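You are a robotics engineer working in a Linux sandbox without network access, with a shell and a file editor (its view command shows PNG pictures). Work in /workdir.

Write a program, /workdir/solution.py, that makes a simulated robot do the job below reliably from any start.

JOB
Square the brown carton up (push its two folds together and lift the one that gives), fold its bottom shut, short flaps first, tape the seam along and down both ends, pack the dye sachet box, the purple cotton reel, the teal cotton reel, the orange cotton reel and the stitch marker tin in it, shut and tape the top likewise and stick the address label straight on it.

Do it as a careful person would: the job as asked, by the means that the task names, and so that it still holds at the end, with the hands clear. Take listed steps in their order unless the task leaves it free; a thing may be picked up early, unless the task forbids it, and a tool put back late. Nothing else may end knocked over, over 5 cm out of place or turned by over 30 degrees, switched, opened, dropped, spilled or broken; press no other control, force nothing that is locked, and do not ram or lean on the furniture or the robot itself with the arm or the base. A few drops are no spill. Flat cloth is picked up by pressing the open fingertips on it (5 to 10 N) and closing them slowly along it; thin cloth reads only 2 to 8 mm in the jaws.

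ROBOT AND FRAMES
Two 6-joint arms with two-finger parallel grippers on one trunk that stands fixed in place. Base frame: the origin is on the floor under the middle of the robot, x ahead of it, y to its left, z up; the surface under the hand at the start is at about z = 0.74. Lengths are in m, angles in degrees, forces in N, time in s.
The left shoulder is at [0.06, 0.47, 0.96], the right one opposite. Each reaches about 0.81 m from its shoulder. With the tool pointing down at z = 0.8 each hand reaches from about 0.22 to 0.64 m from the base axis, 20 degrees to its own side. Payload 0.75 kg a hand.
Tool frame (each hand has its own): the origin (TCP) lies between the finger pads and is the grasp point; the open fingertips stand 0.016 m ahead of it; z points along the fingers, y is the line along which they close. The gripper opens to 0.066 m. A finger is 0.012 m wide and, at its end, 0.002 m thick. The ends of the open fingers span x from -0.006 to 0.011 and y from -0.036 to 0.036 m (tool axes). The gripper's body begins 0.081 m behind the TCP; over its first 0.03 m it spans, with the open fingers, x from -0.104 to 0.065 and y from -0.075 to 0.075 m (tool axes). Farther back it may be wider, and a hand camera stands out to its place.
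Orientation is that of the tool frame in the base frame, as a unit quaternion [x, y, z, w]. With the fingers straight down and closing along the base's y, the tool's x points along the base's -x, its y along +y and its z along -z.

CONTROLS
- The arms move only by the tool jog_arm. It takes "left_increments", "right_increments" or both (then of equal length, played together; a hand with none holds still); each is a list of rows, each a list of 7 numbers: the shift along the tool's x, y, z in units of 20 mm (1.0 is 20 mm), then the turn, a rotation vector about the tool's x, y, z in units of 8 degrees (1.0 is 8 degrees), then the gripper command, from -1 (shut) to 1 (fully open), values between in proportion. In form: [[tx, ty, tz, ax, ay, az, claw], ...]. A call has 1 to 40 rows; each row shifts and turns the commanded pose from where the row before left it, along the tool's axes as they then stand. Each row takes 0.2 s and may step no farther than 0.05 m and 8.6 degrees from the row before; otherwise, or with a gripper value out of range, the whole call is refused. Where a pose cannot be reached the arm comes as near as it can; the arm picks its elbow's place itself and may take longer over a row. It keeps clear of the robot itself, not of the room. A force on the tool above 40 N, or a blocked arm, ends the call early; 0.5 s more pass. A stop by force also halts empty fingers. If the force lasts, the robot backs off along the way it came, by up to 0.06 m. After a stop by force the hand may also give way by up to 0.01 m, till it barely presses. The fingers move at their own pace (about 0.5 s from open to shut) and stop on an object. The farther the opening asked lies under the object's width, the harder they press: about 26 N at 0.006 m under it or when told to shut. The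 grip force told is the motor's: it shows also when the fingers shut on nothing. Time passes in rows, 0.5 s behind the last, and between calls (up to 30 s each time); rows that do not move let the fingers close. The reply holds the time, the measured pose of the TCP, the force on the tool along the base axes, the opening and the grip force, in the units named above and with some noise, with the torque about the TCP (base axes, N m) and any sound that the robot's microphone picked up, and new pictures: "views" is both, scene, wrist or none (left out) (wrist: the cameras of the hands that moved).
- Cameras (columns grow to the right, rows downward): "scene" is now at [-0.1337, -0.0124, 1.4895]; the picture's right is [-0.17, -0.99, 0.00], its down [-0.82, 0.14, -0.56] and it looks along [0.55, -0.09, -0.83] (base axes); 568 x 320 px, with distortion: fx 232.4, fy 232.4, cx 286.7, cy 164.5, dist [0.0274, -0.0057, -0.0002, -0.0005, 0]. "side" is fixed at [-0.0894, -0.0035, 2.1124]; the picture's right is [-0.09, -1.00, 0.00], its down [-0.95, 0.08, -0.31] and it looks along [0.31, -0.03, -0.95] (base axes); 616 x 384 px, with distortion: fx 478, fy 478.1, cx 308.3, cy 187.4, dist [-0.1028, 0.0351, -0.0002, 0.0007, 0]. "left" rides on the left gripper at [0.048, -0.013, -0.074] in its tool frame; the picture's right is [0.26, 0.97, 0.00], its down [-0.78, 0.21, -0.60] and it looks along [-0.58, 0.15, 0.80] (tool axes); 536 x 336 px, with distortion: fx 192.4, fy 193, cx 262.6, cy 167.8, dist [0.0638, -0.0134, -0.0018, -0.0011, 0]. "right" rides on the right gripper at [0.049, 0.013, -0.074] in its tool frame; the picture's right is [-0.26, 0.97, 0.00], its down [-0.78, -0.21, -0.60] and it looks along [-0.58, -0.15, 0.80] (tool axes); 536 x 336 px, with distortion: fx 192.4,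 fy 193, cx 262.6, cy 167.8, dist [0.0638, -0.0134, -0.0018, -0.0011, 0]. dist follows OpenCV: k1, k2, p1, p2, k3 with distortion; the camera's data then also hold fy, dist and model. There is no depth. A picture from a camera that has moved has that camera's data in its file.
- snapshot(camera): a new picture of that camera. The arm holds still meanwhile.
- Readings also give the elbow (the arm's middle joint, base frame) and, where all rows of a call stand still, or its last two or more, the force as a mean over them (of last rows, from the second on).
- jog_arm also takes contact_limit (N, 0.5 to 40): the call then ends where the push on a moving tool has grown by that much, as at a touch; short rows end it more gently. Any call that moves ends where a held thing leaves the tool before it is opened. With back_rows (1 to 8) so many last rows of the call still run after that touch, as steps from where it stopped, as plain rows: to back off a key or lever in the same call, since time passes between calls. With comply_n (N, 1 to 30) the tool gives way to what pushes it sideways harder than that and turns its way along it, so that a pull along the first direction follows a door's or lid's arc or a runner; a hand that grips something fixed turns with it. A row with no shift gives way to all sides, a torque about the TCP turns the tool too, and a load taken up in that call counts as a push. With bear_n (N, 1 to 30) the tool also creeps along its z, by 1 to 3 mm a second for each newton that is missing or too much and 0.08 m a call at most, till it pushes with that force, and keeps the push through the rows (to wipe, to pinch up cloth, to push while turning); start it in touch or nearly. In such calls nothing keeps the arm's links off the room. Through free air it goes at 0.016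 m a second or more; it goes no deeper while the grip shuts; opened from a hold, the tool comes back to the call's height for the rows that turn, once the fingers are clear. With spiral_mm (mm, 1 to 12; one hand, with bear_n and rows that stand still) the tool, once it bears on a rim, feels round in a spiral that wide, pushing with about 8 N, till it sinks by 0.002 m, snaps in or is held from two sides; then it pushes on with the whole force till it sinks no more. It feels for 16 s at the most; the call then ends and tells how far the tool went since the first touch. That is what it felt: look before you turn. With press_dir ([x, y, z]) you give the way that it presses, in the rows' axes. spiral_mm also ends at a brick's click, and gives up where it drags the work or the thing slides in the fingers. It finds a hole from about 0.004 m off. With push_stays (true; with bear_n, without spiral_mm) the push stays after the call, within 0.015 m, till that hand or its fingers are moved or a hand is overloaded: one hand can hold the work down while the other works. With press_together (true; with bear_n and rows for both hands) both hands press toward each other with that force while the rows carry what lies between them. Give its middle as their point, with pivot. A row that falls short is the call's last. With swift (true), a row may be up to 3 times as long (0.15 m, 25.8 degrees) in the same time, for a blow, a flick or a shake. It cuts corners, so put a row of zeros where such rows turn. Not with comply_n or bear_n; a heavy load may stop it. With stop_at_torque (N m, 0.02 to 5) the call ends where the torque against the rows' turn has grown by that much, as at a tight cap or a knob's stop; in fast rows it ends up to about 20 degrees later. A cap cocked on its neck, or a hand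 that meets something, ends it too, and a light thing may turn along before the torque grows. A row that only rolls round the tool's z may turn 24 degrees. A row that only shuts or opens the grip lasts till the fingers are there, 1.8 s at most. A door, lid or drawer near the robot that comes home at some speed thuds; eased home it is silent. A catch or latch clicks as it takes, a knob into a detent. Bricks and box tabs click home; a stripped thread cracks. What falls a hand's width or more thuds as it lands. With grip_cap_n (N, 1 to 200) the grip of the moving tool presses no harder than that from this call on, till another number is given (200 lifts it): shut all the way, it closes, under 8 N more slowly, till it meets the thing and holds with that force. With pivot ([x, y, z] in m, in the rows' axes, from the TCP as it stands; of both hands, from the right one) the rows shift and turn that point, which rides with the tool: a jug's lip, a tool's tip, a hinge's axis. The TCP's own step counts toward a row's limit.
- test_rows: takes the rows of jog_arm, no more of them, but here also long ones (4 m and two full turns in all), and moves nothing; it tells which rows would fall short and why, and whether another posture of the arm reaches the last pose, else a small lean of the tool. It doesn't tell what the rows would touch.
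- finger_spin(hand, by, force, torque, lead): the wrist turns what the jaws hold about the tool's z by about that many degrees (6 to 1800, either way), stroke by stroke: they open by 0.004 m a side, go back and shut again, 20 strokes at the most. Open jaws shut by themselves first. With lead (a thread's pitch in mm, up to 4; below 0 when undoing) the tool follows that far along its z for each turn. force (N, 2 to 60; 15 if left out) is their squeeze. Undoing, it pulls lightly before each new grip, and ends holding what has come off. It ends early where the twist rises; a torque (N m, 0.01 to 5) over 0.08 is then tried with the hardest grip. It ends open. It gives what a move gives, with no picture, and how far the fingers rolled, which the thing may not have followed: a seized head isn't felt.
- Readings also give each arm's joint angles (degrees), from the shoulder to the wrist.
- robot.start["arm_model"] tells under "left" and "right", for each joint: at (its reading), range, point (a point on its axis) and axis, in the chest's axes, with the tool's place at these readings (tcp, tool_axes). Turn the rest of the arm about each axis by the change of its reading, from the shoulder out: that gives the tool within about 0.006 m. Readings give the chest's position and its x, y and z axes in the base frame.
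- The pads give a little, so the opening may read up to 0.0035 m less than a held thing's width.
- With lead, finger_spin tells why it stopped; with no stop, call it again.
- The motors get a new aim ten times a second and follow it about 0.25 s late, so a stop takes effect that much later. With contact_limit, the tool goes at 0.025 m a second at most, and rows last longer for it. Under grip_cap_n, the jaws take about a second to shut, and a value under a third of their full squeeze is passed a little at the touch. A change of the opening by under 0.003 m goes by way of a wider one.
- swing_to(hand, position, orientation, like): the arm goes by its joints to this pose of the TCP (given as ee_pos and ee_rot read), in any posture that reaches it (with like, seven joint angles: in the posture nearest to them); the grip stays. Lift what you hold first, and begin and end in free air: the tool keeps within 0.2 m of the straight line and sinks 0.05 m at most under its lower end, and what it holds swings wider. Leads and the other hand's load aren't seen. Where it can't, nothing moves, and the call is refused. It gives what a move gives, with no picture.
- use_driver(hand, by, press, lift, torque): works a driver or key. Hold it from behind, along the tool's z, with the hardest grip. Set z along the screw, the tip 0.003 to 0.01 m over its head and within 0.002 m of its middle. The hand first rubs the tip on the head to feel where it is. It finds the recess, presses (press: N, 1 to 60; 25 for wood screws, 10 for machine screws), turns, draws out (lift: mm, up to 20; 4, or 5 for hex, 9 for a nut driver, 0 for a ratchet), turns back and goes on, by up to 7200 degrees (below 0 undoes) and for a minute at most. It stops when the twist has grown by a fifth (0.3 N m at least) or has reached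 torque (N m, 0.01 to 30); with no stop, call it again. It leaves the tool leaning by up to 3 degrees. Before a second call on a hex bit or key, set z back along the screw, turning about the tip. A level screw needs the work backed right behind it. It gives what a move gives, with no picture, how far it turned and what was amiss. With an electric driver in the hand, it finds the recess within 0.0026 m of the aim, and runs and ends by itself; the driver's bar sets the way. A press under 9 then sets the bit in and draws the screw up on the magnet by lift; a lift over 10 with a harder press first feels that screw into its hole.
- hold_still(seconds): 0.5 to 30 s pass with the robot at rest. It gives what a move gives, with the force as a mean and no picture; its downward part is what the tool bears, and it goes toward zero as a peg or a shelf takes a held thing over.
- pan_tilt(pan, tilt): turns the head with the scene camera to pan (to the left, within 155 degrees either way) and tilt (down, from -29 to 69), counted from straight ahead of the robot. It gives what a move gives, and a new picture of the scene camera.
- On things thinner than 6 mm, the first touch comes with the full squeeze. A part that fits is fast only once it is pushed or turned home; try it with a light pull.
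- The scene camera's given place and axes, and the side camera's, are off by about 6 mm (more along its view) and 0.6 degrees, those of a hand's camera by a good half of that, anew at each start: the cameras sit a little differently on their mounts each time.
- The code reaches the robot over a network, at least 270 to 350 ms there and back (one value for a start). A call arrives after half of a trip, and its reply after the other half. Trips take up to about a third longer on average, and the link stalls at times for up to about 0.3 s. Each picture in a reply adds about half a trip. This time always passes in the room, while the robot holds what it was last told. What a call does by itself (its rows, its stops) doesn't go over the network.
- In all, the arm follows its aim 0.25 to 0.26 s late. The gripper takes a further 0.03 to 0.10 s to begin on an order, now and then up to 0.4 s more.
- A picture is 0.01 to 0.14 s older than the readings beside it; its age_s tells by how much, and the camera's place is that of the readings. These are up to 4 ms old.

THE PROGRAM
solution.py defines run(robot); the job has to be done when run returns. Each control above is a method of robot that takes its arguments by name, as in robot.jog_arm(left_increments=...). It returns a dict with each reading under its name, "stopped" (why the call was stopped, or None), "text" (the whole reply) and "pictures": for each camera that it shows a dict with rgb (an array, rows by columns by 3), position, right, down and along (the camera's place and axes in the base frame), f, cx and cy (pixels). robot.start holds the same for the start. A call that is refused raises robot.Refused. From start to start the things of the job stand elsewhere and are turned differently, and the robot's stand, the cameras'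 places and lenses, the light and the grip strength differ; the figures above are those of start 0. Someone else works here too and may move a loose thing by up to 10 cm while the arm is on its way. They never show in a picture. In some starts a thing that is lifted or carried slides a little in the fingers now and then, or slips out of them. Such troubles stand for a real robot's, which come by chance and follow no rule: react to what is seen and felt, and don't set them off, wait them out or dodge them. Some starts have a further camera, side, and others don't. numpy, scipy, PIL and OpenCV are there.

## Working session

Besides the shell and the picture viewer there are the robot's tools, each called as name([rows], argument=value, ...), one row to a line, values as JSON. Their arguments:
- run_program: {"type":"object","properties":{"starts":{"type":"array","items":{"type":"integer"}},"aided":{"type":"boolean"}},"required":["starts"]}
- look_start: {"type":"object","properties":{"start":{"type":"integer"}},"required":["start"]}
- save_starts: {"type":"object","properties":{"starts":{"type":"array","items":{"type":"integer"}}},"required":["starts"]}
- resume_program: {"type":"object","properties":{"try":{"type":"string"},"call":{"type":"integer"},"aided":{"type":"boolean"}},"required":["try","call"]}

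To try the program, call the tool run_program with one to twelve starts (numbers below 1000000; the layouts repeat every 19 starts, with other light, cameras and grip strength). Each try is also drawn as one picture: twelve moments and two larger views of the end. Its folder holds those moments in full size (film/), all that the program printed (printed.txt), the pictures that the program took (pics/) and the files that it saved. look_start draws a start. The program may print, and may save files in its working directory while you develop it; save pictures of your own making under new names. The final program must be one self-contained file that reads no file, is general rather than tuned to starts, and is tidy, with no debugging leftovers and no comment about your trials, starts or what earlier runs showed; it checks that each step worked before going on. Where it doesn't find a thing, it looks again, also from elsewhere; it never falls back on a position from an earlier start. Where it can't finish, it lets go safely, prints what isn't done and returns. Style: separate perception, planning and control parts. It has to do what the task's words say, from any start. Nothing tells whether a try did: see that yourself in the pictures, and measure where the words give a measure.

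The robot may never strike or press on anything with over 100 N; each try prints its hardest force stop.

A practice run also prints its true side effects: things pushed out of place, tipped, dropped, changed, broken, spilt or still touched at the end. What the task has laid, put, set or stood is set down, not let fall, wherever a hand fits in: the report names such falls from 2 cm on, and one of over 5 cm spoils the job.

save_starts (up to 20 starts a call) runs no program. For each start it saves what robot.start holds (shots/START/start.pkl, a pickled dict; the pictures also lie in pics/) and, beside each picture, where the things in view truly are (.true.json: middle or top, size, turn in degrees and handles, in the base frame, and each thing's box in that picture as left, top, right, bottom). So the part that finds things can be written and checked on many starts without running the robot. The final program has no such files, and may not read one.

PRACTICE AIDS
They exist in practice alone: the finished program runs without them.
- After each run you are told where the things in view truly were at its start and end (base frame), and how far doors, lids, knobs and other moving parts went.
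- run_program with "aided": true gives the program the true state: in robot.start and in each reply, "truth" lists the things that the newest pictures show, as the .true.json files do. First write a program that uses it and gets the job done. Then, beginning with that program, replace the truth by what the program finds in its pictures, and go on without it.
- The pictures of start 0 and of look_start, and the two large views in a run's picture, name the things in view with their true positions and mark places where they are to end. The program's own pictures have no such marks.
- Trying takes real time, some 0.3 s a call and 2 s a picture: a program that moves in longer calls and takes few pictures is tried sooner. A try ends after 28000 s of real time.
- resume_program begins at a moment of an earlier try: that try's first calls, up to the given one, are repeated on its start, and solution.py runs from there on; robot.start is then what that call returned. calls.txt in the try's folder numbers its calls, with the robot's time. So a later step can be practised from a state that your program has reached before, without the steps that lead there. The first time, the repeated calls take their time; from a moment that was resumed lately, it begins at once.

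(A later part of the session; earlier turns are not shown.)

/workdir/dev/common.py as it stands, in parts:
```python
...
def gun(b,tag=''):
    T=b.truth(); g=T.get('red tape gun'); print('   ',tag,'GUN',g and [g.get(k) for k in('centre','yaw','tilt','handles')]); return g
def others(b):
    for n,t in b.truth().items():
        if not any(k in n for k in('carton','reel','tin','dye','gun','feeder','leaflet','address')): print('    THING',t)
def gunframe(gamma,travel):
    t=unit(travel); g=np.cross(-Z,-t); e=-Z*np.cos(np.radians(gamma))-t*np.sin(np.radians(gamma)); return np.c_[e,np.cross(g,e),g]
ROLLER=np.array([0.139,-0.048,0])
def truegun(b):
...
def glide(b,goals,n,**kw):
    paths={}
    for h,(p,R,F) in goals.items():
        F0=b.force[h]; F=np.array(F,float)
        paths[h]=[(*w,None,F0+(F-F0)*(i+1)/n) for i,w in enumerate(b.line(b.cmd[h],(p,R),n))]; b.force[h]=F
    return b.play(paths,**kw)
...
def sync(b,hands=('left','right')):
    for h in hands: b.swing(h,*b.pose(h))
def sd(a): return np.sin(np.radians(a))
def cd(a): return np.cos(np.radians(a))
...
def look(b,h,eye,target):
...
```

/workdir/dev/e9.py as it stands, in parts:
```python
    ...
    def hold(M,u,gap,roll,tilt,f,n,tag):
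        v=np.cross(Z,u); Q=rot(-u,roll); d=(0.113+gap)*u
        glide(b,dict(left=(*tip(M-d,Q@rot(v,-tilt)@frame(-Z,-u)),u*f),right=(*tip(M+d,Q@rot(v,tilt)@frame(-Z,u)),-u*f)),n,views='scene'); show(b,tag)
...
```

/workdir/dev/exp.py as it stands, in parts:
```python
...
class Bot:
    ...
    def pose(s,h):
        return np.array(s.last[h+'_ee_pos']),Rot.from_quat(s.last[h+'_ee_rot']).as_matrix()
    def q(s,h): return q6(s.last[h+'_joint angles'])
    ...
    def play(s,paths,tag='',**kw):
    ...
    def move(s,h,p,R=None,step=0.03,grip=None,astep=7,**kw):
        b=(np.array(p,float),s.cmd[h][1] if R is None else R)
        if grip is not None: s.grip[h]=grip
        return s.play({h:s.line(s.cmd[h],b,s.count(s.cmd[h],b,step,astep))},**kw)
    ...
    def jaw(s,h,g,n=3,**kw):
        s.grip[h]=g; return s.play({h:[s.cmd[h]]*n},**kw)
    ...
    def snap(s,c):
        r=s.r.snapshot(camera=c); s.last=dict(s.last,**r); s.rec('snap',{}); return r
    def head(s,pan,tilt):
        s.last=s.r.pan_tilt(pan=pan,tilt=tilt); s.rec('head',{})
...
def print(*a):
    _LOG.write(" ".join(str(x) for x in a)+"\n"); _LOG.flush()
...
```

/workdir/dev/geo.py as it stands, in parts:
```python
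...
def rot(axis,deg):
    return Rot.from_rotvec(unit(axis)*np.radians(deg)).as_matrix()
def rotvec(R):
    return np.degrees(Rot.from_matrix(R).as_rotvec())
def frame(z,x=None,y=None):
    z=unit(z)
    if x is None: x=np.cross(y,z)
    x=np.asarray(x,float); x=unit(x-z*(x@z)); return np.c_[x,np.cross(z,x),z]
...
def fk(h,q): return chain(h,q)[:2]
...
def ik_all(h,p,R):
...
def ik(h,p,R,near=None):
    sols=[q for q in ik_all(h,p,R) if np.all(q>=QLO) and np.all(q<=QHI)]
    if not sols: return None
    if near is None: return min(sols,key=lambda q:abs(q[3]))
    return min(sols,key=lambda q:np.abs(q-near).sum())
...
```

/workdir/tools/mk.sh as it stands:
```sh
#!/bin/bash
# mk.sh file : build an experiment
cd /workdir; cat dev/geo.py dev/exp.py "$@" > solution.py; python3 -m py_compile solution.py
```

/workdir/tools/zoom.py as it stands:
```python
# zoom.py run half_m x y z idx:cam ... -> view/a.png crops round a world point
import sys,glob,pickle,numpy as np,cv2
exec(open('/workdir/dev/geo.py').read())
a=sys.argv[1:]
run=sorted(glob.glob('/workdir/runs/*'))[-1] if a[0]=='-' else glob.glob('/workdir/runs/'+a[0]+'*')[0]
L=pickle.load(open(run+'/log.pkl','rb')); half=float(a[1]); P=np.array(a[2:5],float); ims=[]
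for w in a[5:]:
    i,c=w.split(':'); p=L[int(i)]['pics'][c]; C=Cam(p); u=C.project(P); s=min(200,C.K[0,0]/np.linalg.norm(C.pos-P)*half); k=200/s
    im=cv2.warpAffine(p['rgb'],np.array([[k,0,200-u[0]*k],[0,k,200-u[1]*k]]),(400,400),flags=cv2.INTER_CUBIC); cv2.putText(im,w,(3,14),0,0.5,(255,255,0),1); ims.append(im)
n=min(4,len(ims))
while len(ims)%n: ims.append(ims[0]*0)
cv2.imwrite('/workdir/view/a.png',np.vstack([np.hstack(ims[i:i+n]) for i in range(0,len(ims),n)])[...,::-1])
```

resume_program(try="028_start15", call=52, aided=true)

```text
start 15: the program ran to its end; ended at 179 s after 29 calls; force stops 1, the hardest at 40 N; side effects: yarn carton back bottom is still touched; yarn carton front bottom is still touched; picture: runs/032_start15/film.png
truly, at the start (base frame, m): brown carton middle [0.442, -0.045, 0.742], turned -90.0 degrees; dye sachet box middle [0.449, 0.183, 0.755], turned 10.0 degrees; brown carton inside top [0.397, -0.045, 0.818], turned -90.0 degrees; purple cotton reel middle [0.362, 0.306, 0.761], turned -159.0 degrees; teal cotton reel middle [0.337, 0.23, 0.761], turned -80.0 degrees; orange cotton reel middle [0.479, 0.308, 0.761], turned -128.0 degrees; stitch marker tin middle [0.38, 0.399, 0.753], turned 77.0 degrees; address label middle [0.562, 0.23, 0.815], turned -90.0 degrees; brown carton left bottom flap middle [0.357, -0.01, 0.748], turned to 0.0 degrees (shut 90.0, open 0.0); brown carton front bottom flap middle [0.353, -0.045, 0.742], turned to 0.0 degrees (shut 90.0, open 0.0); brown carton left wall middle [0.442, -0.01, 0.748], turned to 2.0 degrees (shut 90.0, open 0.0); brown carton back bottom flap middle [0.353, -0.195, 0.751], turned to 0.0 degrees (shut 90.0, open 0.0); brown carton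 left top flap middle [0.527, -0.01, 0.748], turned to 0.0 degrees (shut 90.0, open 0.0); brown carton back wall middle [0.442, -0.195, 0.751], turned to 178.0 degrees (shut 90.0, open 0.0); brown carton front top flap middle [0.531, -0.045, 0.742], turned to 0.0 degrees (shut 90.0, open 0.0); brown carton back top flap middle [0.531, -0.195, 0.751], turned to 0.0 degrees (shut 90.0, open 0.0)
truly, at the end (base frame, m): brown carton middle [0.32, -0.123, 0.866], turned -32.0 degrees; dye sachet box middle [0.448, 0.206, 0.755], turned 10.0 degrees; brown carton inside top [0.361, -0.058, 0.911], turned -32.0 degrees; purple cotton reel middle [0.362, 0.306, 0.761], turned -159.0 degrees; teal cotton reel middle [0.337, 0.23, 0.761], turned -80.0 degrees; orange cotton reel middle [0.479, 0.308, 0.761], turned -128.0 degrees; stitch marker tin middle [0.38, 0.399, 0.753], turned 77.0 degrees; address label middle [0.562, 0.23, 0.815], turned -90.0 degrees; brown carton left bottom flap middle [0.299, -0.022, 0.904], turned to 104.3 degrees (shut 90.0, open 0.0); brown carton left wall middle [0.269, -0.001, 0.866], turned to 87.3 degrees (shut 90.0, open 0.0); brown carton front bottom flap middle [0.34, -0.091, 0.923], turned to 81.2 degrees (shut 90.0, open 0.0); brown carton back bottom flap middle [0.387, -0.028, 0.924], turned to 80.1 degrees (shut 90.0, open 0.0); red tape gun middle [0.468, -0.439, 0.769], turned 19.0 degrees; brown carton back wall middle [0.407, 0.003, 0.866], turned to 92.7 degrees (shut 90.0, open 0.0); brown carton left top flap middle [0.269, -0.001, 0.781], turned to 0.0 degrees (shut 90.0, open 0.0); brown carton right bottom flap middle [0.428, -0.098, 0.904], turned to 104.3 degrees (shut 90.0, open 0.0)
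truly, parts that move: brown carton left bottom flap turns from 90 (shut) to 0 (open) degrees: 0 at the start, 0 to 104.4 on the way, 104.3 at the end; brown carton front bottom flap turns from 90 (shut) to 0 (open) degrees: 0 at the start, 0 to 90.7 on the way, 81.2 at the end; brown carton left wall turns from 90 (shut) to 0 (open) degrees: 2 at the start, 2 to 87.4 on the way, 87.3 at the end; brown carton back bottom flap turns from 90 (shut) to 0 (open) degrees: 0 at the start, 0 to 90.7 on the way, 80.1 at the end; brown carton left top flap turns from 90 (shut) to 0 (open) degrees: 0 at the start, 0 to 0 on the way, 0 at the end; brown carton back wall turns from 90 (shut) to 0 (open) degrees: 178 at the start, 92.6 to 178 on the way, 92.7 at the end; brown carton front top flap turns from 90 (shut) to 0 (open) degrees: 0 at the start, 0 to 2.9 on the way, 2.9 at the end; brown carton back top flap turns from 90 (shut) to 0 (open) degrees: 0 at the start, 0 to 1.6 on the way, 1.6 at the end
```

```bash
cd /workdir && python3 tools/last.py - 1 30 scene,right | grep -B1 GUN | cut -c1-200
```

```text
  STOP stopped in row 2 (right hand): the force on the tool passed its limit at 40 N (the readings are from after the stop); the commanded pose is now the measured one
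    grip GUN [[0.467, -0.44, 0.769], 15.0, 0, [[0.381, -0.48, 0.769]]]
6  t=130.7 r at [ 0.4242 -0.4827  0.8179] e [-0.5 -1.3 -3.1] r [-0.2  0.6  0.1] F [0.7, 0.6, -11.5] o 0.0194 g 25.9
    lift GUN [[0.477, -0.45, 0.811], 14.0, 20, [[0.396, -0.488, 0.843]]]
--
8  t=134.3 r at [ 0.424  -0.4839  0.8218] e [-0.7 -2.5  0.8] r [-0.1 -0.4 -0.2] F [1.8, -0.1, 2.9] o 0.0197 g 25.6
    moved GUN [[0.478, -0.453, 0.813], 11.0, 22, [[0.396, -0.487, 0.848]]]
--
11  t=140.4 r at [ 0.4228 -0.4835  0.8586] e [-1.9 -2.1 -2.4] r [-0.3  0.3 -0.4] F [0.2, -0.4, -5.8]
    down GUN [[0.474, -0.455, 0.769], 13.0, 0, [[0.387, -0.492, 0.769]]]
--
14  t=147.2 r at [ 0.4264 -0.484   0.7599] e [-2.7 -1.2 -1.1] r [ 0.   0.1 -0.8] F [1.6, -0.4, 6.3] o 0.0219 g 25.8
    grip GUN [[0.474, -0.452, 0.769], 11.0, 0, [[0.386, -0.487, 0.769]]]
15  t=150.0 r at [ 0.4269 -0.4836  0.8178] e [-2.2 -0.8 -3.2] r [-0.2  0.5 -0.4] F [2.7, 0.0, -10.3] o 0.0216 g 26.3
    lift GUN [[0.475, -0.449, 0.807], 14.0, 20, [[0.393, -0.487, 0.839]]]
--
17  t=153.6 r at [ 0.4264 -0.4835  0.8212] e [-2.7 -0.7  0.2] r [-0.2 -0.3 -0.2] F [1.1, 0.5, 2.1] o 0.0216 g 25.8
    moved GUN [[0.474, -0.448, 0.81], 14.0, 21, [[0.393, -0.486, 0.843]]]
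--
20  t=159.7 r at [ 0.4264 -0.4839  0.8578] e [-2.7 -1.1 -3.2] r [-0.1  0.3 -1. ] F [-0.4, -0.6, -6.9]
    down GUN [[0.471, -0.45, 0.769], 15.0, 0, [[0.386, -0.492, 0.769]]]
--
23  t=166.4 r at [ 0.425  -0.481   0.7595] e [-2.1 -1.6 -1.5] r [ 0.1  0.2 -0.9] F [-4.3, 0.1, 3.0] o 0.0219 g 25.7
    grip GUN [[0.47, -0.442, 0.769], 16.0, 0, [[0.385, -0.485, 0.769]]]
24  t=169.0 r at [ 0.4241 -0.4797  0.8168] e [-3.  -0.3 -4.2] r [ 0.   0.4 -0.6] F [2.1, -0.7, -8.3] o 0.0219 g 26.0
    lift GUN [[0.464, -0.439, 0.819], 19.0, 6, [[0.382, -0.486, 0.829]]]
--
26  t=172.6 r at [ 0.4249 -0.4795  0.8182] e [-2.2 -0.1 -2.8] r [-0.2 -0.1  0.5] F [1.4, -0.3, -0.3] o 0.0219 g 25.8
    moved GUN [[0.464, -0.438, 0.821], 20.0, 6, [[0.383, -0.486, 0.831]]]
--
29  t=178.8 r at [ 0.4265 -0.4807  0.8591] e [-0.6 -1.3 -1.9] r [ 0.2  0.2 -0.4] F [2.6, 2.0, -4.9]
    down GUN [[0.468, -0.439, 0.769], 19.0, 0, [[0.385, -0.486, 0.769]]]
```

View /workdir/view/a.png

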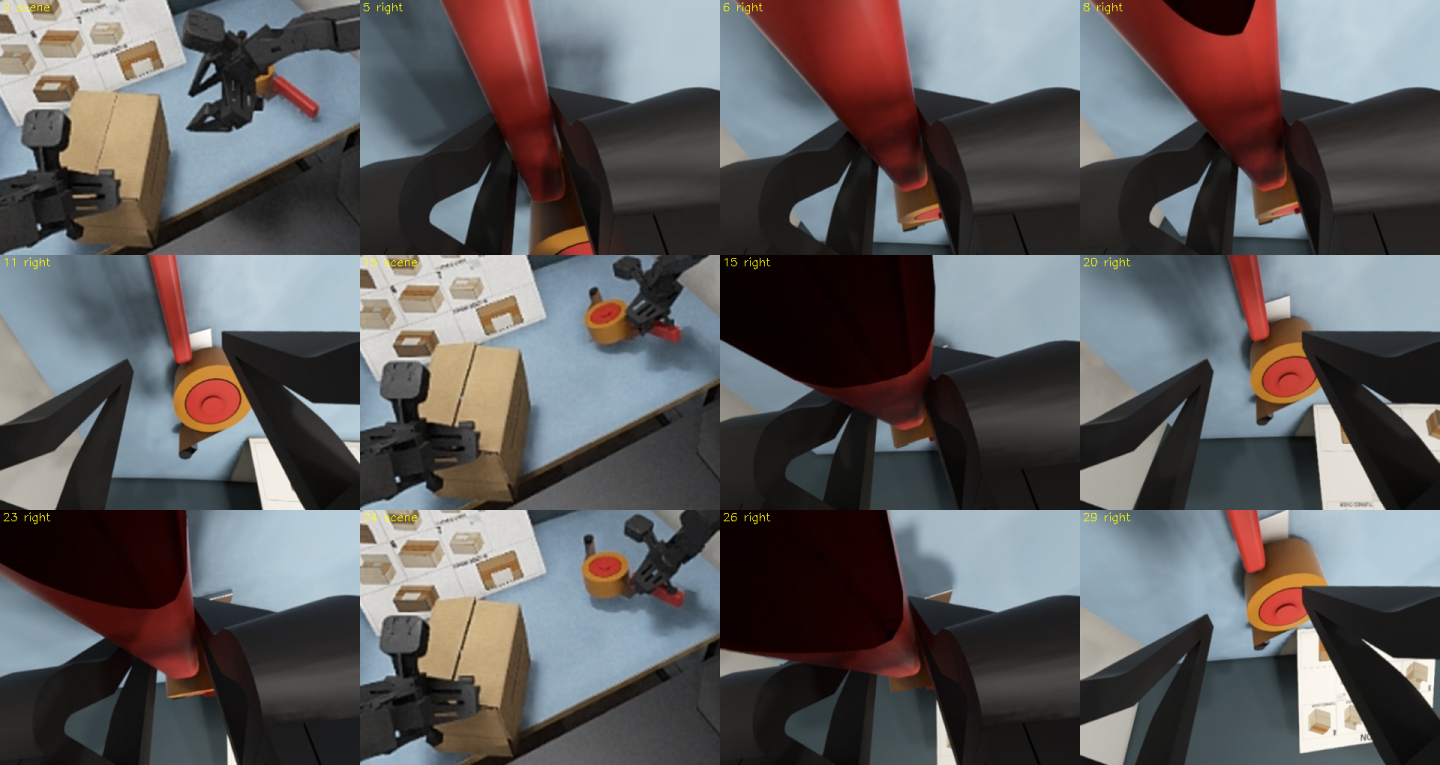

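```bash
cd /workdir
python3 - <<'E'
import pickle
print(pickle.load(open('/workdir/shots/15/start.pkl','rb'))['arm_model']['right']['range'])
E
cat > dev/e17.py <<'E'
def go(b):
    sync(b,('right',))
    G=rot(Z,10); c=np.array([0.471,-0.456,0.769])
    for eye,t in (([0.09,-0.03,0.17],[0.09,-0.03,0]),([0.09,-0.14,0.10],[0.07,-0.03,0]),([0.11,0.09,0.11],[0.09,-0.02,0])):
        look(b,'right',c+G@eye,c+G@np.array(t)+np.array([0.0,0,0])); gun(b)
E
tools/mk.sh dev/common.py dev/e17.py
```

```text
[[-175.0, 175.0], [-104.0, 70.0], [0.0, 0.0], [2.0, 178.0], [-175.0, 175.0], [-105.0, 126.0], [-175.0, 175.0]]
```

resume_program(try="028_start15", call=52, aided=true)

```text
start 15: the program ran to its end; ended at 127 s after 7 calls; force stops 0; side effects: yarn carton back bottom is still touched; yarn carton front bottom is still touched; yarn gun is still touched; picture: runs/033_start15/film.png
truly, at the start (base frame, m): brown carton middle [0.442, -0.045, 0.742], turned -90.0 degrees; dye sachet box middle [0.449, 0.183, 0.755], turned 10.0 degrees; brown carton inside top [0.397, -0.045, 0.818], turned -90.0 degrees; purple cotton reel middle [0.362, 0.306, 0.761], turned -159.0 degrees; teal cotton reel middle [0.337, 0.23, 0.761], turned -80.0 degrees; orange cotton reel middle [0.479, 0.308, 0.761], turned -128.0 degrees; stitch marker tin middle [0.38, 0.399, 0.753], turned 77.0 degrees; address label middle [0.562, 0.23, 0.815], turned -90.0 degrees; brown carton left bottom flap middle [0.357, -0.01, 0.748], turned to 0.0 degrees (shut 90.0, open 0.0); brown carton front bottom flap middle [0.353, -0.045, 0.742], turned to 0.0 degrees (shut 90.0, open 0.0); brown carton left wall middle [0.442, -0.01, 0.748], turned to 2.0 degrees (shut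 90.0, open 0.0); brown carton back bottom flap middle [0.353, -0.195, 0.751], turned to 0.0 degrees (shut 90.0, open 0.0); brown carton left top flap middle [0.527, -0.01, 0.748], turned to 0.0 degrees (shut 90.0, open 0.0); brown carton back wall middle [0.442, -0.195, 0.751], turned to 178.0 degrees (shut 90.0, open 0.0); brown carton front top flap middle [0.531, -0.045, 0.742], turned to 0.0 degrees (shut 90.0, open 0.0); brown carton back top flap middle [0.531, -0.195, 0.751], turned to 0.0 degrees (shut 90.0, open 0.0)
truly, at the end (base frame, m): brown carton middle [0.319, -0.123, 0.866], turned -32.0 degrees; dye sachet box middle [0.448, 0.206, 0.755], turned 10.0 degrees; brown carton inside top [0.36, -0.058, 0.911], turned -32.0 degrees; purple cotton reel middle [0.362, 0.306, 0.761], turned -159.0 degrees; teal cotton reel middle [0.337, 0.23, 0.761], turned -80.0 degrees; orange cotton reel middle [0.479, 0.308, 0.761], turned -128.0 degrees; stitch marker tin middle [0.38, 0.399, 0.753], turned 77.0 degrees; address label middle [0.562, 0.23, 0.815], turned -90.0 degrees; brown carton left bottom flap middle [0.298, -0.021, 0.904], turned to 104.4 degrees (shut 90.0, open 0.0); brown carton left wall middle [0.268, 0.0, 0.866], turned to 87.3 degrees (shut 90.0, open 0.0); red tape gun middle [0.469, -0.438, 0.769], turned 19.0 degrees; brown carton front bottom flap middle [0.339, -0.09, 0.917], turned to 90.7 degrees (shut 90.0, open 0.0); brown carton back bottom flap middle [0.386, -0.028, 0.917], turned to 90.7 degrees (shut 90.0, open 0.0); brown carton back wall middle [0.406, 0.004, 0.866], turned to 92.7 degrees (shut 90.0, open 0.0); brown carton left top flap middle [0.268, 0.0, 0.781], turned to 0.0 degrees (shut 90.0, open 0.0); brown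 carton right bottom flap middle [0.427, -0.098, 0.904], turned to 104.4 degrees (shut 90.0, open 0.0)
truly, parts that move: brown carton left bottom flap turns from 90 (shut) to 0 (open) degrees: 0 at the start, 0 to 104.4 on the way, 104.4 at the end; brown carton front bottom flap turns from 90 (shut) to 0 (open) degrees: 0 at the start, 0 to 90.7 on the way, 90.7 at the end; brown carton left wall turns from 90 (shut) to 0 (open) degrees: 2 at the start, 2 to 87.3 on the way, 87.3 at the end; brown carton back bottom flap turns from 90 (shut) to 0 (open) degrees: 0 at the start, 0 to 90.7 on the way, 90.7 at the end; brown carton left top flap turns from 90 (shut) to 0 (open) degrees: 0 at the start, 0 to 0 on the way, 0 at the end; brown carton back wall turns from 90 (shut) to 0 (open) degrees: 178 at the start, 92.7 to 178 on the way, 92.7 at the end; brown carton front top flap turns from 90 (shut) to 0 (open) degrees: 0 at the start, 0 to 2.8 on the way, 2.8 at the end; brown carton back top flap turns from 90 (shut) to 0 (open) degrees: 0 at the start, 0 to 0 on the way, 0 at the end
```

```bash
cd /workdir && python3 tools/zoom.py - 0.11 0.55 -0.46 0.769 3:right 5:right 7:right; python3 -c "
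import cv2;i=cv2.imread('view/a.png');cv2.imwrite('view/a.png',cv2.resize(i,None,fx=1.3,fy=1.3))"
```

```text
(no output)
```

View /workdir/view/a.png

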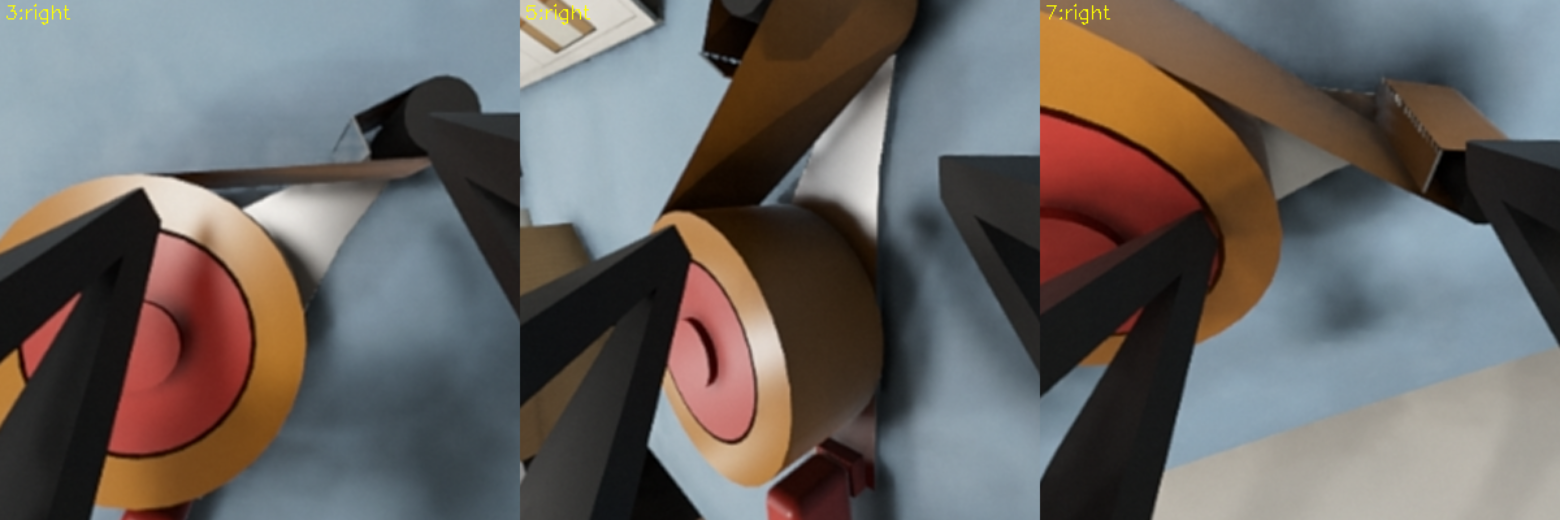

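```bash
cd /workdir && cat >> dev/common.py <<'E'
def jmove(b,h,p,R,near=None,deg=5,**kw):
    q0=ik(h,*b.cmd[h],b.q(h)); q1=ik(h,p,R,near if near is not None else q0)
    n=int(np.ceil(np.abs(q1-q0).max()/deg))+1
    while True:
        P=[fk(h,q0+(q1-q0)*t) for t in np.arange(0,n+1)/n]
        if max(np.linalg.norm(rotvec(a[1].T@c[1])) for a,c in zip(P,P[1:]))<7 and max(np.linalg.norm(a[0]-c[0]) for a,c in zip(P,P[1:]))<0.035: break
        n+=2
    return b.play({h:P[1:]},**kw)
E
cat > dev/e16.py <<'E'
def go(b):
    sync(b,('right',)); b.head(-30,52)
    G=rot(Z,10); c=np.array([0.471,-0.456,0.769])
    beta=28
    Rg=b.Rg=frame([sd(beta),0,-cd(beta)],[1,0,1e-3]); pg=np.array([-0.055,-0.017,-0.008])
    p,R=c+G@pg,G@Rg
    print(ik_all('right',p,R))
    b.move('right',b.cmd['right'][0]-Y*0.1)
    jmove(b,'right',p+Z*0.15,R,near=np.array([0,0,90,0,60,170]))
    b.move('right',p+Z*0.05,R)
    b.move('right',p,R,step=0.01)
    b.jaw('right',-1,n=5,views='wrist'); gun(b,'grip')
    glide(b,{'right':(p+Z*0.06,R,Z*4)},8,views='both'); gun(b,'lift')
    b.move('right',p+Z*0.3,step=0.03,views='both'); gun(b,'moved')
    c,G=truegun(b); p,R=b.pose('right'); Rg=G.T@R; pg=G.T@(p-c); print('Rg',rotvec(Rg@b.Rg.T),'pg',pg)
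    M=np.array([0.360,-0.058,0.919]); u=rot(Z,-32)@X; v=np.cross(Z,u)
    def at(a,z,gamma=0,w=0):
        G=gunframe(gamma,-u); return M+u*a+v*w+Z*(z+0.014)-G@ROLLER+G@pg,G@Rg
    for w in ((0.127,-0.05,0),(0.1,0,10),(0.05,0,15),(0,0,20),(-0.05,0,30),(-0.11,0,45),(-0.127,-0.05,60)): print(ik('right',*at(*w)))
    jmove(b,'right',*at(0.1,0.05,10,-0.15),views='both'); gun(b,'hover')
    c,G=truegun(b); p,R=b.pose('right'); Rg=G.T@R; pg=G.T@(p-c); print('Rg',rotvec(Rg@b.Rg.T),'pg',pg)
    b.snap('side')
E
tools/mk.sh dev/common.py dev/e16.py
```

```text
(no output)
```

resume_program(try="028_start15", call=52, aided=true)

```text
start 15: the program ran to its end; ended at 154 s after 12 calls; force stops 0; side effects: yarn carton back bottom is still touched; yarn carton front bottom is still touched; yarn gun is still touched; picture: runs/034_start15/film.png
truly, at the start (base frame, m): brown carton middle [0.442, -0.045, 0.742], turned -90.0 degrees; dye sachet box middle [0.449, 0.183, 0.755], turned 10.0 degrees; brown carton inside top [0.397, -0.045, 0.818], turned -90.0 degrees; purple cotton reel middle [0.362, 0.306, 0.761], turned -159.0 degrees; teal cotton reel middle [0.337, 0.23, 0.761], turned -80.0 degrees; orange cotton reel middle [0.479, 0.308, 0.761], turned -128.0 degrees; stitch marker tin middle [0.38, 0.399, 0.753], turned 77.0 degrees; address label middle [0.562, 0.23, 0.815], turned -90.0 degrees; brown carton left bottom flap middle [0.357, -0.01, 0.748], turned to 0.0 degrees (shut 90.0, open 0.0); brown carton front bottom flap middle [0.353, -0.045, 0.742], turned to 0.0 degrees (shut 90.0, open 0.0); brown carton left wall middle [0.442, -0.01, 0.748], turned to 2.0 degrees (shut 90.0, open 0.0); brown carton back bottom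 flap middle [0.353, -0.195, 0.751], turned to 0.0 degrees (shut 90.0, open 0.0); brown carton left top flap middle [0.527, -0.01, 0.748], turned to 0.0 degrees (shut 90.0, open 0.0); brown carton back wall middle [0.442, -0.195, 0.751], turned to 178.0 degrees (shut 90.0, open 0.0); brown carton front top flap middle [0.531, -0.045, 0.742], turned to 0.0 degrees (shut 90.0, open 0.0); brown carton back top flap middle [0.531, -0.195, 0.751], turned to 0.0 degrees (shut 90.0, open 0.0)
truly, at the end (base frame, m): brown carton middle [0.319, -0.123, 0.866], turned -32.0 degrees; dye sachet box middle [0.448, 0.206, 0.755], turned 10.0 degrees; brown carton inside top [0.36, -0.058, 0.911], turned -32.0 degrees; purple cotton reel middle [0.362, 0.306, 0.761], turned -159.0 degrees; teal cotton reel middle [0.337, 0.23, 0.761], turned -80.0 degrees; orange cotton reel middle [0.479, 0.308, 0.761], turned -128.0 degrees; stitch marker tin middle [0.38, 0.399, 0.753], turned 77.0 degrees; address label middle [0.562, 0.23, 0.815], turned -90.0 degrees; brown carton left bottom flap middle [0.298, -0.022, 0.904], turned to 104.3 degrees (shut 90.0, open 0.0); brown carton left wall middle [0.268, -0.001, 0.866], turned to 87.3 degrees (shut 90.0, open 0.0); red tape gun middle [0.382, -0.257, 1.119], turned -62.0 degrees; brown carton front bottom flap middle [0.339, -0.091, 0.917], turned to 90.7 degrees (shut 90.0, open 0.0); brown carton back bottom flap middle [0.386, -0.029, 0.917], turned to 90.7 degrees (shut 90.0, open 0.0); brown carton back wall middle [0.406, 0.004, 0.866], turned to 92.7 degrees (shut 90.0, open 0.0); brown carton left top flap middle [0.268, -0.001, 0.781], turned to 0.0 degrees (shut 90.0, open 0.0); brown carton right bottom flap middle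 [0.427, -0.098, 0.904], turned to 104.4 degrees (shut 90.0, open 0.0)
truly, parts that move: brown carton left bottom flap turns from 90 (shut) to 0 (open) degrees: 0 at the start, 0 to 104.4 on the way, 104.3 at the end; brown carton front bottom flap turns from 90 (shut) to 0 (open) degrees: 0 at the start, 0 to 90.7 on the way, 90.7 at the end; brown carton left wall turns from 90 (shut) to 0 (open) degrees: 2 at the start, 2 to 87.3 on the way, 87.3 at the end; brown carton back bottom flap turns from 90 (shut) to 0 (open) degrees: 0 at the start, 0 to 90.7 on the way, 90.7 at the end; brown carton left top flap turns from 90 (shut) to 0 (open) degrees: 0 at the start, 0 to 0 on the way, 0 at the end; brown carton back wall turns from 90 (shut) to 0 (open) degrees: 178 at the start, 92.7 to 178 on the way, 92.7 at the end; brown carton front top flap turns from 90 (shut) to 0 (open) degrees: 0 at the start, 0 to 2.9 on the way, 2.9 at the end; brown carton back top flap turns from 90 (shut) to 0 (open) degrees: 0 at the start, 0 to 0 on the way, 0 at the end
```

```bash
cd /workdir && python3 tools/last.py - 1 30 scene,right,side | cut -c1-200
```

```text
/workdir/runs/034_start15
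1 swing t=118.6 r at [ 0.2768 -0.1941  1.0124] e [-0.2 -0.2 -0.8] r [-0.1  0.2  0.1] F [0.9, -0.6, 2.6] o 0.0659 g 0.0
[array([ -6.1061,  21.017 , 138.4461, 130.8536,   9.915 ,  34.4164]), array([  -6.1061,   21.017 ,  138.4461,  -49.1464,   -9.915 , -145.5836])]
3  t=122.0 r at [ 0.2764 -0.2933  1.0087] e [-0.6  0.6 -4.5] r [-0.5  0.4  0.2] F [5.3, 3.8, 1.3] o 0.0659 g 0.1
5  t=132.7 r at [ 0.4174 -0.4826  0.9051] e [-2.4 -0.3 -5.9] r [-0.2  0.9 -0.1] F [-5.9, 2.3, 1.1] o 0.0659 g 0.1
6  t=134.9 r at [ 0.4146 -0.4828  0.804 ] e [-5.2 -0.5 -7. ] r [ 0.2  1.2 -0.1] F [0.1, -0.2, 1.7] o 0.0659 g 0.0
7  t=136.9 r at [ 0.4117 -0.4832  0.7543] e [-8.1 -0.9 -6.7] r [-0.1  1.6 -0.1] F [-8.7, 0.4, 7.8] o 0.0659 g 0.1
8  t=139.1 r at [ 0.4134 -0.4837  0.7548] e [-6.4 -1.4 -6.2] r [ 0.2  1.1 -0.5] F [-3.0, 0.9, 2.7] o 0.0219 g 25.9
    grip GUN [[0.47, -0.446, 0.769], 11.0, 0, [[0.382, -0.482, 0.769]]]
9  t=141.7 r at [ 0.4163 -0.4822  0.8132] e [-3.5  0.1 -7.8] r [ 0.4  1.1 -0.2] F [2.0, 2.7, -7.7] o 0.0219 g 26.5
    lift GUN [[0.468, -0.441, 0.81], 15.0, 18, [[0.387, -0.482, 0.838]]]
10  t=144.5 r at [ 0.4179 -0.4847  1.0517] e [-1.9 -2.4 -9.3] r [-0.1  1.6  0.2] F [2.9, -0.8, -8.8] o 0.0219 g 25.8
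    moved GUN [[0.47, -0.453, 1.044], 14.0, 21, [[0.389, -0.49, 1.078]]]
Rg [  2.7359 -19.2196  -3.5921] pg [-0.057  -0.0182 -0.0141]
[ 31.4744  14.3251  77.5879  23.0581  50.8344 -30.6791]
[ 42.6662   8.2112  76.5397   4.1683  51.7229 -16.0502]
[ 54.1135   5.4434  80.9404 -10.7842  49.8898  -1.6568]
[ 65.8095   5.9173  81.5688 -25.4002  52.5664  12.624 ]
[ 80.4016  11.4329  78.0524 -43.033   61.1599  26.2953]
[ 95.3532  26.2568  64.8766 -58.0154  76.3911  31.5984]
[101.954   41.614   60.7268 -69.4223  82.8078  36.3791]
11  t=153.5 r at [ 0.3697 -0.2232  1.1732] e [ 0.8  0.5 -8. ] r [-0.4  1.6 -0.1] F [2.6, 1.6, -8.6] o 0.0219 g 26.2
    hover GUN [[0.383, -0.257, 1.118], -63.0, 84, [[0.36, -0.232, 1.207]]]
Rg [  3.8999 -14.5629  -4.8093] pg [-0.0613 -0.0189 -0.016 ]
```

View /workdir/view/a.png

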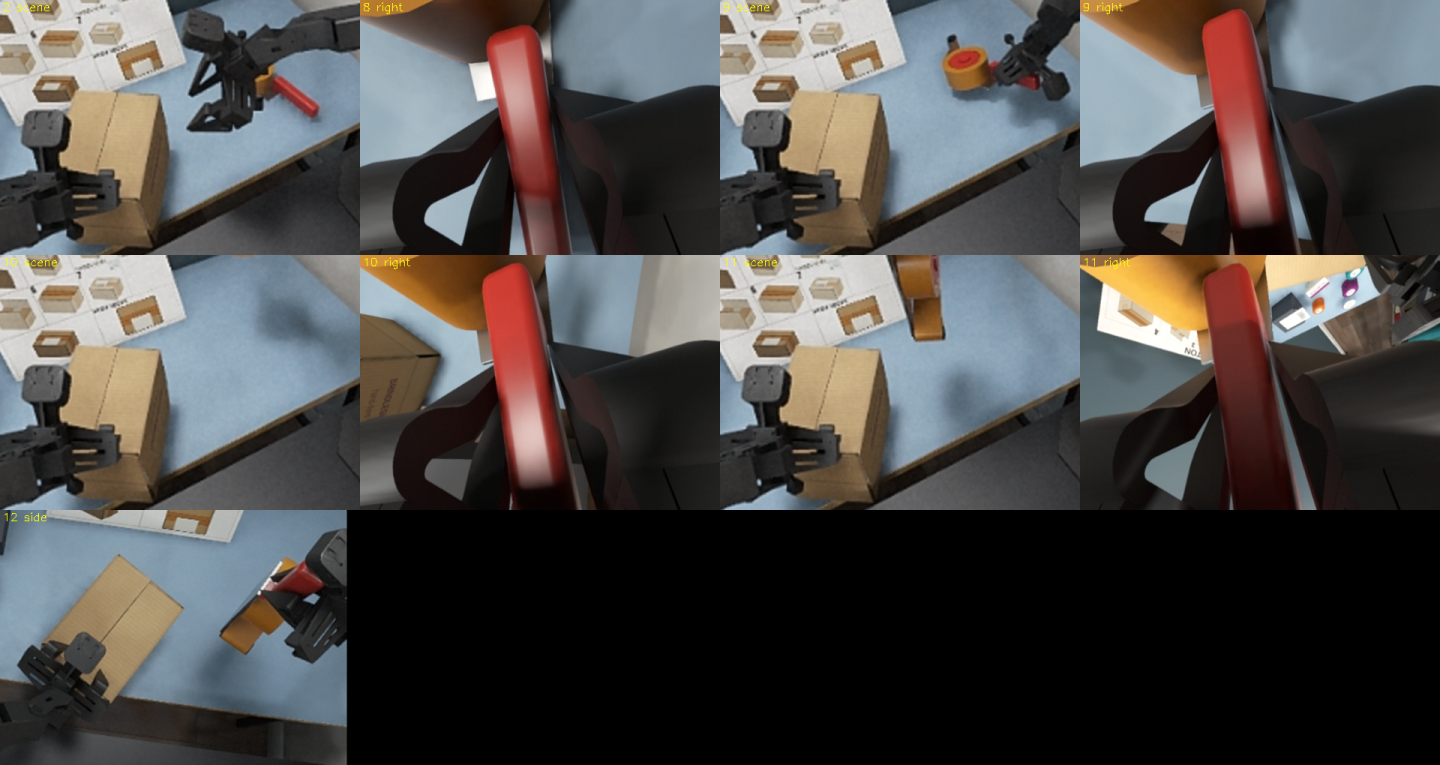

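```bash
cd /workdir
cat > dev/tape.py <<'E'
class Taper:
    def __init__(s,b,M=(0.360,-0.058,0.9185),yaw=-32):
        s.b=b; s.M=np.array(M); s.u=rot(Z,yaw)@X; s.v=np.cross(Z,s.u); s.B=np.c_[s.u,s.v,Z]
        b.grip['right']=-1; sync(b,('right',)); b.Rg=frame([sd(45),0,-cd(45)],[1,0,1e-3]); b.snap('right'); s.W=Z*4.5; b.force['right']=s.W
        s.off=np.zeros(3); s.dG=np.eye(3); s.hold()
    def hold(s):
        b=s.b; c,G=truegun(b); p,R=b.pose('right'); s.Rg=G.T@R; s.pg=G.T@(p-c)
    def at(s,a,w,z,gamma,F=(0,0,0)):
        G=gunframe(gamma,-s.u); r=s.M+s.B@np.array([a,w,z])+s.off; p=r-G@ROLLER+G@s.pg; F=s.B@np.array(F,float)
        return p,G@s.Rg,None,np.r_[F+s.W,np.cross(r-p,F)+np.cross(G@(np.array([0.03,0,0])-s.pg),s.W)]
    def state(s,tag):
        t=truegun(s.b); r=s.B.T@(t[0]+t[1]@ROLLER-s.M); s.r=r
        print('    >>',tag,'roller',np.round(r*1000,1),'gamma %.1f'%np.degrees(np.arctan2(t[1][:,0]@s.u,-t[1][2,0])),'g',np.round(np.degrees(s.B.T@t[1][:,2])[[0,2]],1),[l for l in s.b.last['text'].split('\n') if 'heard' in l]); others(s.b)
    def go(s,tag,*pts,step=0.005,views='wrist'):
        path=[]
        for w in pts:
            w=np.r_[w[:4],w[4] if len(w)>4 else (0,0,0)].astype(float); a=s.now
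            n=int(max(1,np.ceil(np.linalg.norm((w-a)[:3])/step),np.ceil(abs(w[3]-a[3])/3),np.ceil(np.abs(w-a)[4:].max()/1.5)))
            for t in np.arange(1,n+1)/n:
                x=a+(w-a)*t; path.append(s.at(*x[:4],x[4:]))
            s.now=w
        s.b.play({'right':path},views=views); s.state(tag)
    def hover(s,a,w,z,gamma,n=2):
        s.now=np.array([a,w,z,gamma,0,0,0.])
        s.b.move('right',*s.at(a,w,z,gamma)[:2],astep=5); s.go('hover',(a,w,z,gamma))
        for i in range(n):
            s.hold(); s.go('fix',(a,w,z,gamma)); s.off+=s.B@(np.array([a,w,z])-s.r)*0.9
        s.go('fixed',(a,w,z,gamma))
E
cat > dev/e18.py <<'E'
def go(b):
    T=Taper(b); r=0.014
    T.hover(0.095,0.0,r+0.03,15)
    T.go('touch',(0.095,0,r,15,(0,0,-2)))
    T.go('roll2',(0.075,0,r,15,(0,0,-2)),views='both')
    T.go('press5',(0.075,0,r,15,(0,0,-5)))
    T.go('roll5',(0.045,0,r,15,(0,0,-5)),views='both')
    T.go('roll9',(0.045,0,r,15,(0,0,-9)),(0.015,0,r,15,(0,0,-9)),views='both')
    for z in (0.005,0.015,0.03,0.05,0.08): T.go('lift',(0.015,0,r+z,15),views='both')
    T.go('away',(0.03,-0.12,r+0.08,15),step=0.02,views='both'); b.snap('side')
E
tools/mk.sh dev/common.py dev/tape.py dev/e18.py; cat tools/mk.sh
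```

```text
#!/bin/bash
# mk.sh file : build an experiment
cd /workdir; cat dev/geo.py dev/exp.py "$@" > solution.py; python3 -m py_compile solution.py
```

resume_program(try="034_start15", call=64, aided=true)

```text
start 15: the program ran to its end; ended at 187 s after 19 calls; force stops 0; side effects: yarn carton back bottom is still touched; yarn carton front bottom is still touched; yarn gun is still touched; picture: runs/035_start15/film.png
truly, at the start (base frame, m): brown carton middle [0.442, -0.045, 0.742], turned -90.0 degrees; dye sachet box middle [0.449, 0.183, 0.755], turned 10.0 degrees; brown carton inside top [0.397, -0.045, 0.818], turned -90.0 degrees; purple cotton reel middle [0.362, 0.306, 0.761], turned -159.0 degrees; teal cotton reel middle [0.337, 0.23, 0.761], turned -80.0 degrees; orange cotton reel middle [0.479, 0.308, 0.761], turned -128.0 degrees; stitch marker tin middle [0.38, 0.399, 0.753], turned 77.0 degrees; address label middle [0.562, 0.23, 0.815], turned -90.0 degrees; brown carton left bottom flap middle [0.357, -0.01, 0.748], turned to 0.0 degrees (shut 90.0, open 0.0); brown carton front bottom flap middle [0.353, -0.045, 0.742], turned to 0.0 degrees (shut 90.0, open 0.0); brown carton left wall middle [0.442, -0.01, 0.748], turned to 2.0 degrees (shut 90.0, open 0.0); brown carton back bottom flap middle [0.353, -0.195, 0.751], turned to 0.0 degrees (shut 90.0, open 0.0); brown carton left top flap middle [0.527, -0.01, 0.748], turned to 0.0 degrees (shut 90.0, open 0.0); brown carton back wall middle [0.442, -0.195, 0.751], turned to 178.0 degrees (shut 90.0, open 0.0); brown carton front top flap middle [0.531, -0.045, 0.742], turned to 0.0 degrees (shut 90.0, open 0.0); brown carton back top flap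 middle [0.531, -0.195, 0.751], turned to 0.0 degrees (shut 90.0, open 0.0)
truly, at the end (base frame, m): brown carton middle [0.319, -0.124, 0.866], turned -32.0 degrees; dye sachet box middle [0.448, 0.206, 0.755], turned 10.0 degrees; brown carton inside top [0.36, -0.058, 0.911], turned -32.0 degrees; purple cotton reel middle [0.362, 0.306, 0.761], turned -159.0 degrees; teal cotton reel middle [0.337, 0.23, 0.761], turned -80.0 degrees; orange cotton reel middle [0.479, 0.308, 0.761], turned -128.0 degrees; stitch marker tin middle [0.38, 0.399, 0.753], turned 77.0 degrees; address label middle [0.562, 0.23, 0.815], turned -90.0 degrees; brown carton left bottom flap middle [0.298, -0.022, 0.904], turned to 104.3 degrees (shut 90.0, open 0.0); brown carton left wall middle [0.268, -0.001, 0.866], turned to 87.3 degrees (shut 90.0, open 0.0); red tape gun middle [0.336, -0.18, 1.158], turned -36.0 degrees; brown carton front bottom flap middle [0.339, -0.091, 0.917], turned to 90.7 degrees (shut 90.0, open 0.0); brown carton back bottom flap middle [0.386, -0.029, 0.917], turned to 90.7 degrees (shut 90.0, open 0.0); brown carton back wall middle [0.406, 0.003, 0.866], turned to 92.7 degrees (shut 90.0, open 0.0); brown carton left top flap middle [0.268, -0.001, 0.781], turned to 0.0 degrees (shut 90.0, open 0.0); brown carton right bottom flap middle [0.427, -0.099, 0.904], turned to 104.4 degrees (shut 90.0, open 0.0)
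truly, parts that move: brown carton left bottom flap turns from 90 (shut) to 0 (open) degrees: 0 at the start, 0 to 104.4 on the way, 104.3 at the end; brown carton front bottom flap turns from 90 (shut) to 0 (open) degrees: 0 at the start, 0 to 90.7 on the way, 90.7 at the end; brown carton left wall turns from 90 (shut) to 0 (open) degrees: 2 at the start, 2 to 87.3 on the way, 87.3 at the end; brown carton back bottom flap turns from 90 (shut) to 0 (open) degrees: 0 at the start, 0 to 90.7 on the way, 90.7 at the end; brown carton left top flap turns from 90 (shut) to 0 (open) degrees: 0 at the start, 0 to 0 on the way, 0 at the end; brown carton back wall turns from 90 (shut) to 0 (open) degrees: 178 at the start, 92.7 to 178 on the way, 92.7 at the end; brown carton front top flap turns from 90 (shut) to 0 (open) degrees: 0 at the start, 0 to 2.9 on the way, 2.9 at the end; brown carton back top flap turns from 90 (shut) to 0 (open) degrees: 0 at the start, 0 to 0 on the way, 0 at the end
```

```bash
cd /workdir && python3 tools/last.py - 1 30 scene,side | grep -E ">>|THING|STOP|UNR" | cut -c1-200
```

```text
    >> hover roller [94.2 -1.2 35.8] gamma 15.2 g [0. 1.] []
    >> fix roller [94.1 -5.6 35. ] gamma 14.7 g [1.4 2. ] []
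    >> fix roller [93.7  2.  41.9] gamma 14.4 g [0.5 1. ] []
    >> fixed roller [95.2  2.  42.9] gamma 14.5 g [-0.7  1. ] []
    >> touch roller [94.7  2.1 15. ] gamma 14.3 g [-1.5  1. ] ['heard: rip']
    >> roll2 roller [81.7  1.3 14.8] gamma 15.5 g [-1.1  1. ] ['heard: rip']
    >> press5 roller [78.9  0.7 14.9] gamma 14.7 g [-0.7  1. ] []
    >> roll5 roller [53.2  0.8 14.7] gamma 15.7 g [-1.2  1. ] ['heard: rip']
    >> roll9 roller [24.   0.4 14.7] gamma 15.7 g [-1.2  1. ] ['heard: rip']
    >> lift roller [14.9  0.6 20.9] gamma 14.6 g [1.3 1. ] []
    >> lift roller [14.9  2.9 31.9] gamma 14.4 g [-1.7 -0. ] []
    >> lift roller [15.2  4.2 44.9] gamma 14.4 g [-1.7  0. ] []
    >> lift roller [14.3  0.8 64.9] gamma 14.4 g [0.5 1. ] []
    >> lift roller [13.8  4.6 94.9] gamma 14.4 g [-1.7  0. ] []
    >> away roller [  31.3 -118.    94. ] gamma 14.2 g [0.5 1. ] ['heard: snap']
```

View /workdir/view/a.png

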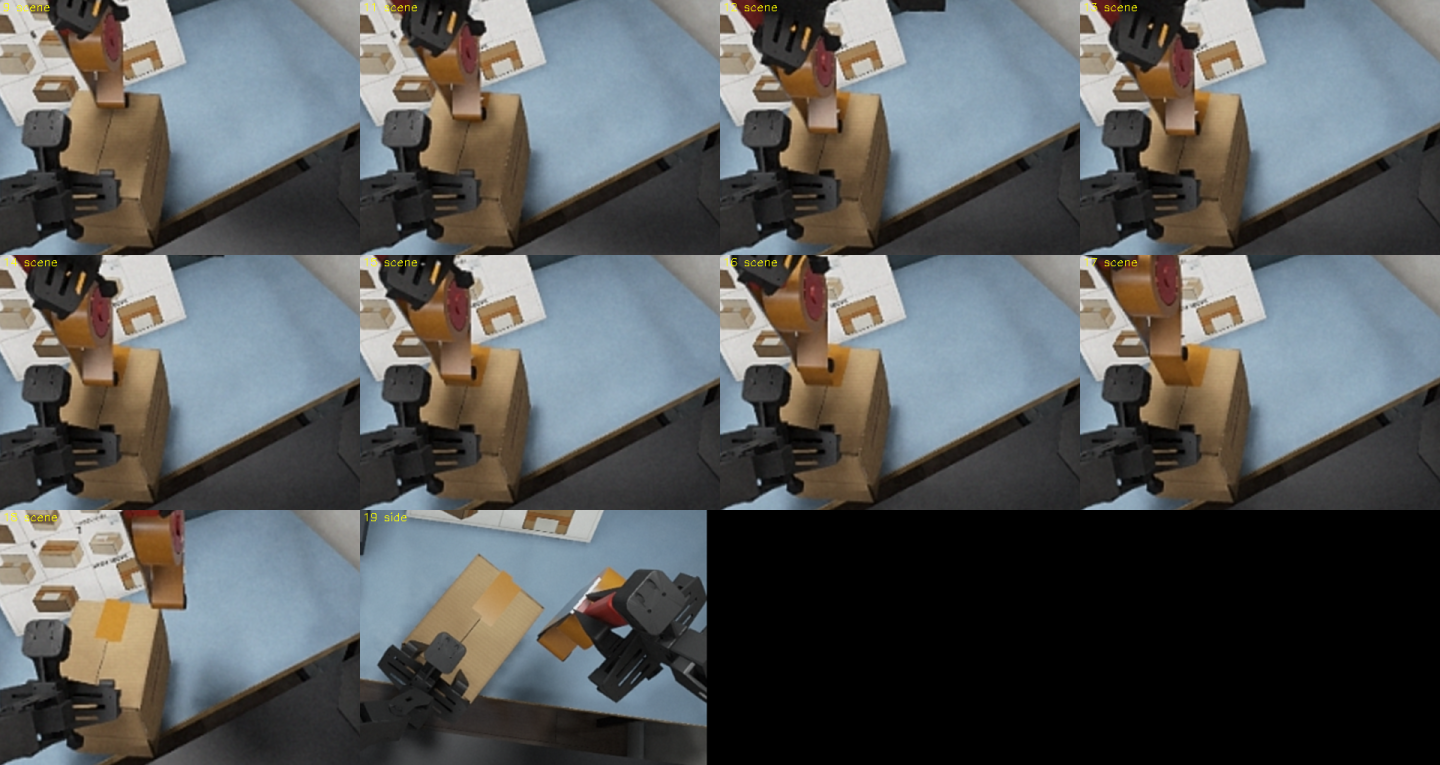

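```bash
cd /workdir && python3 tools/zoom.py - 0.11 0.40 -0.085 0.93 16:scene 17:scene 18:scene 19:side
```

```text
(no output)
```

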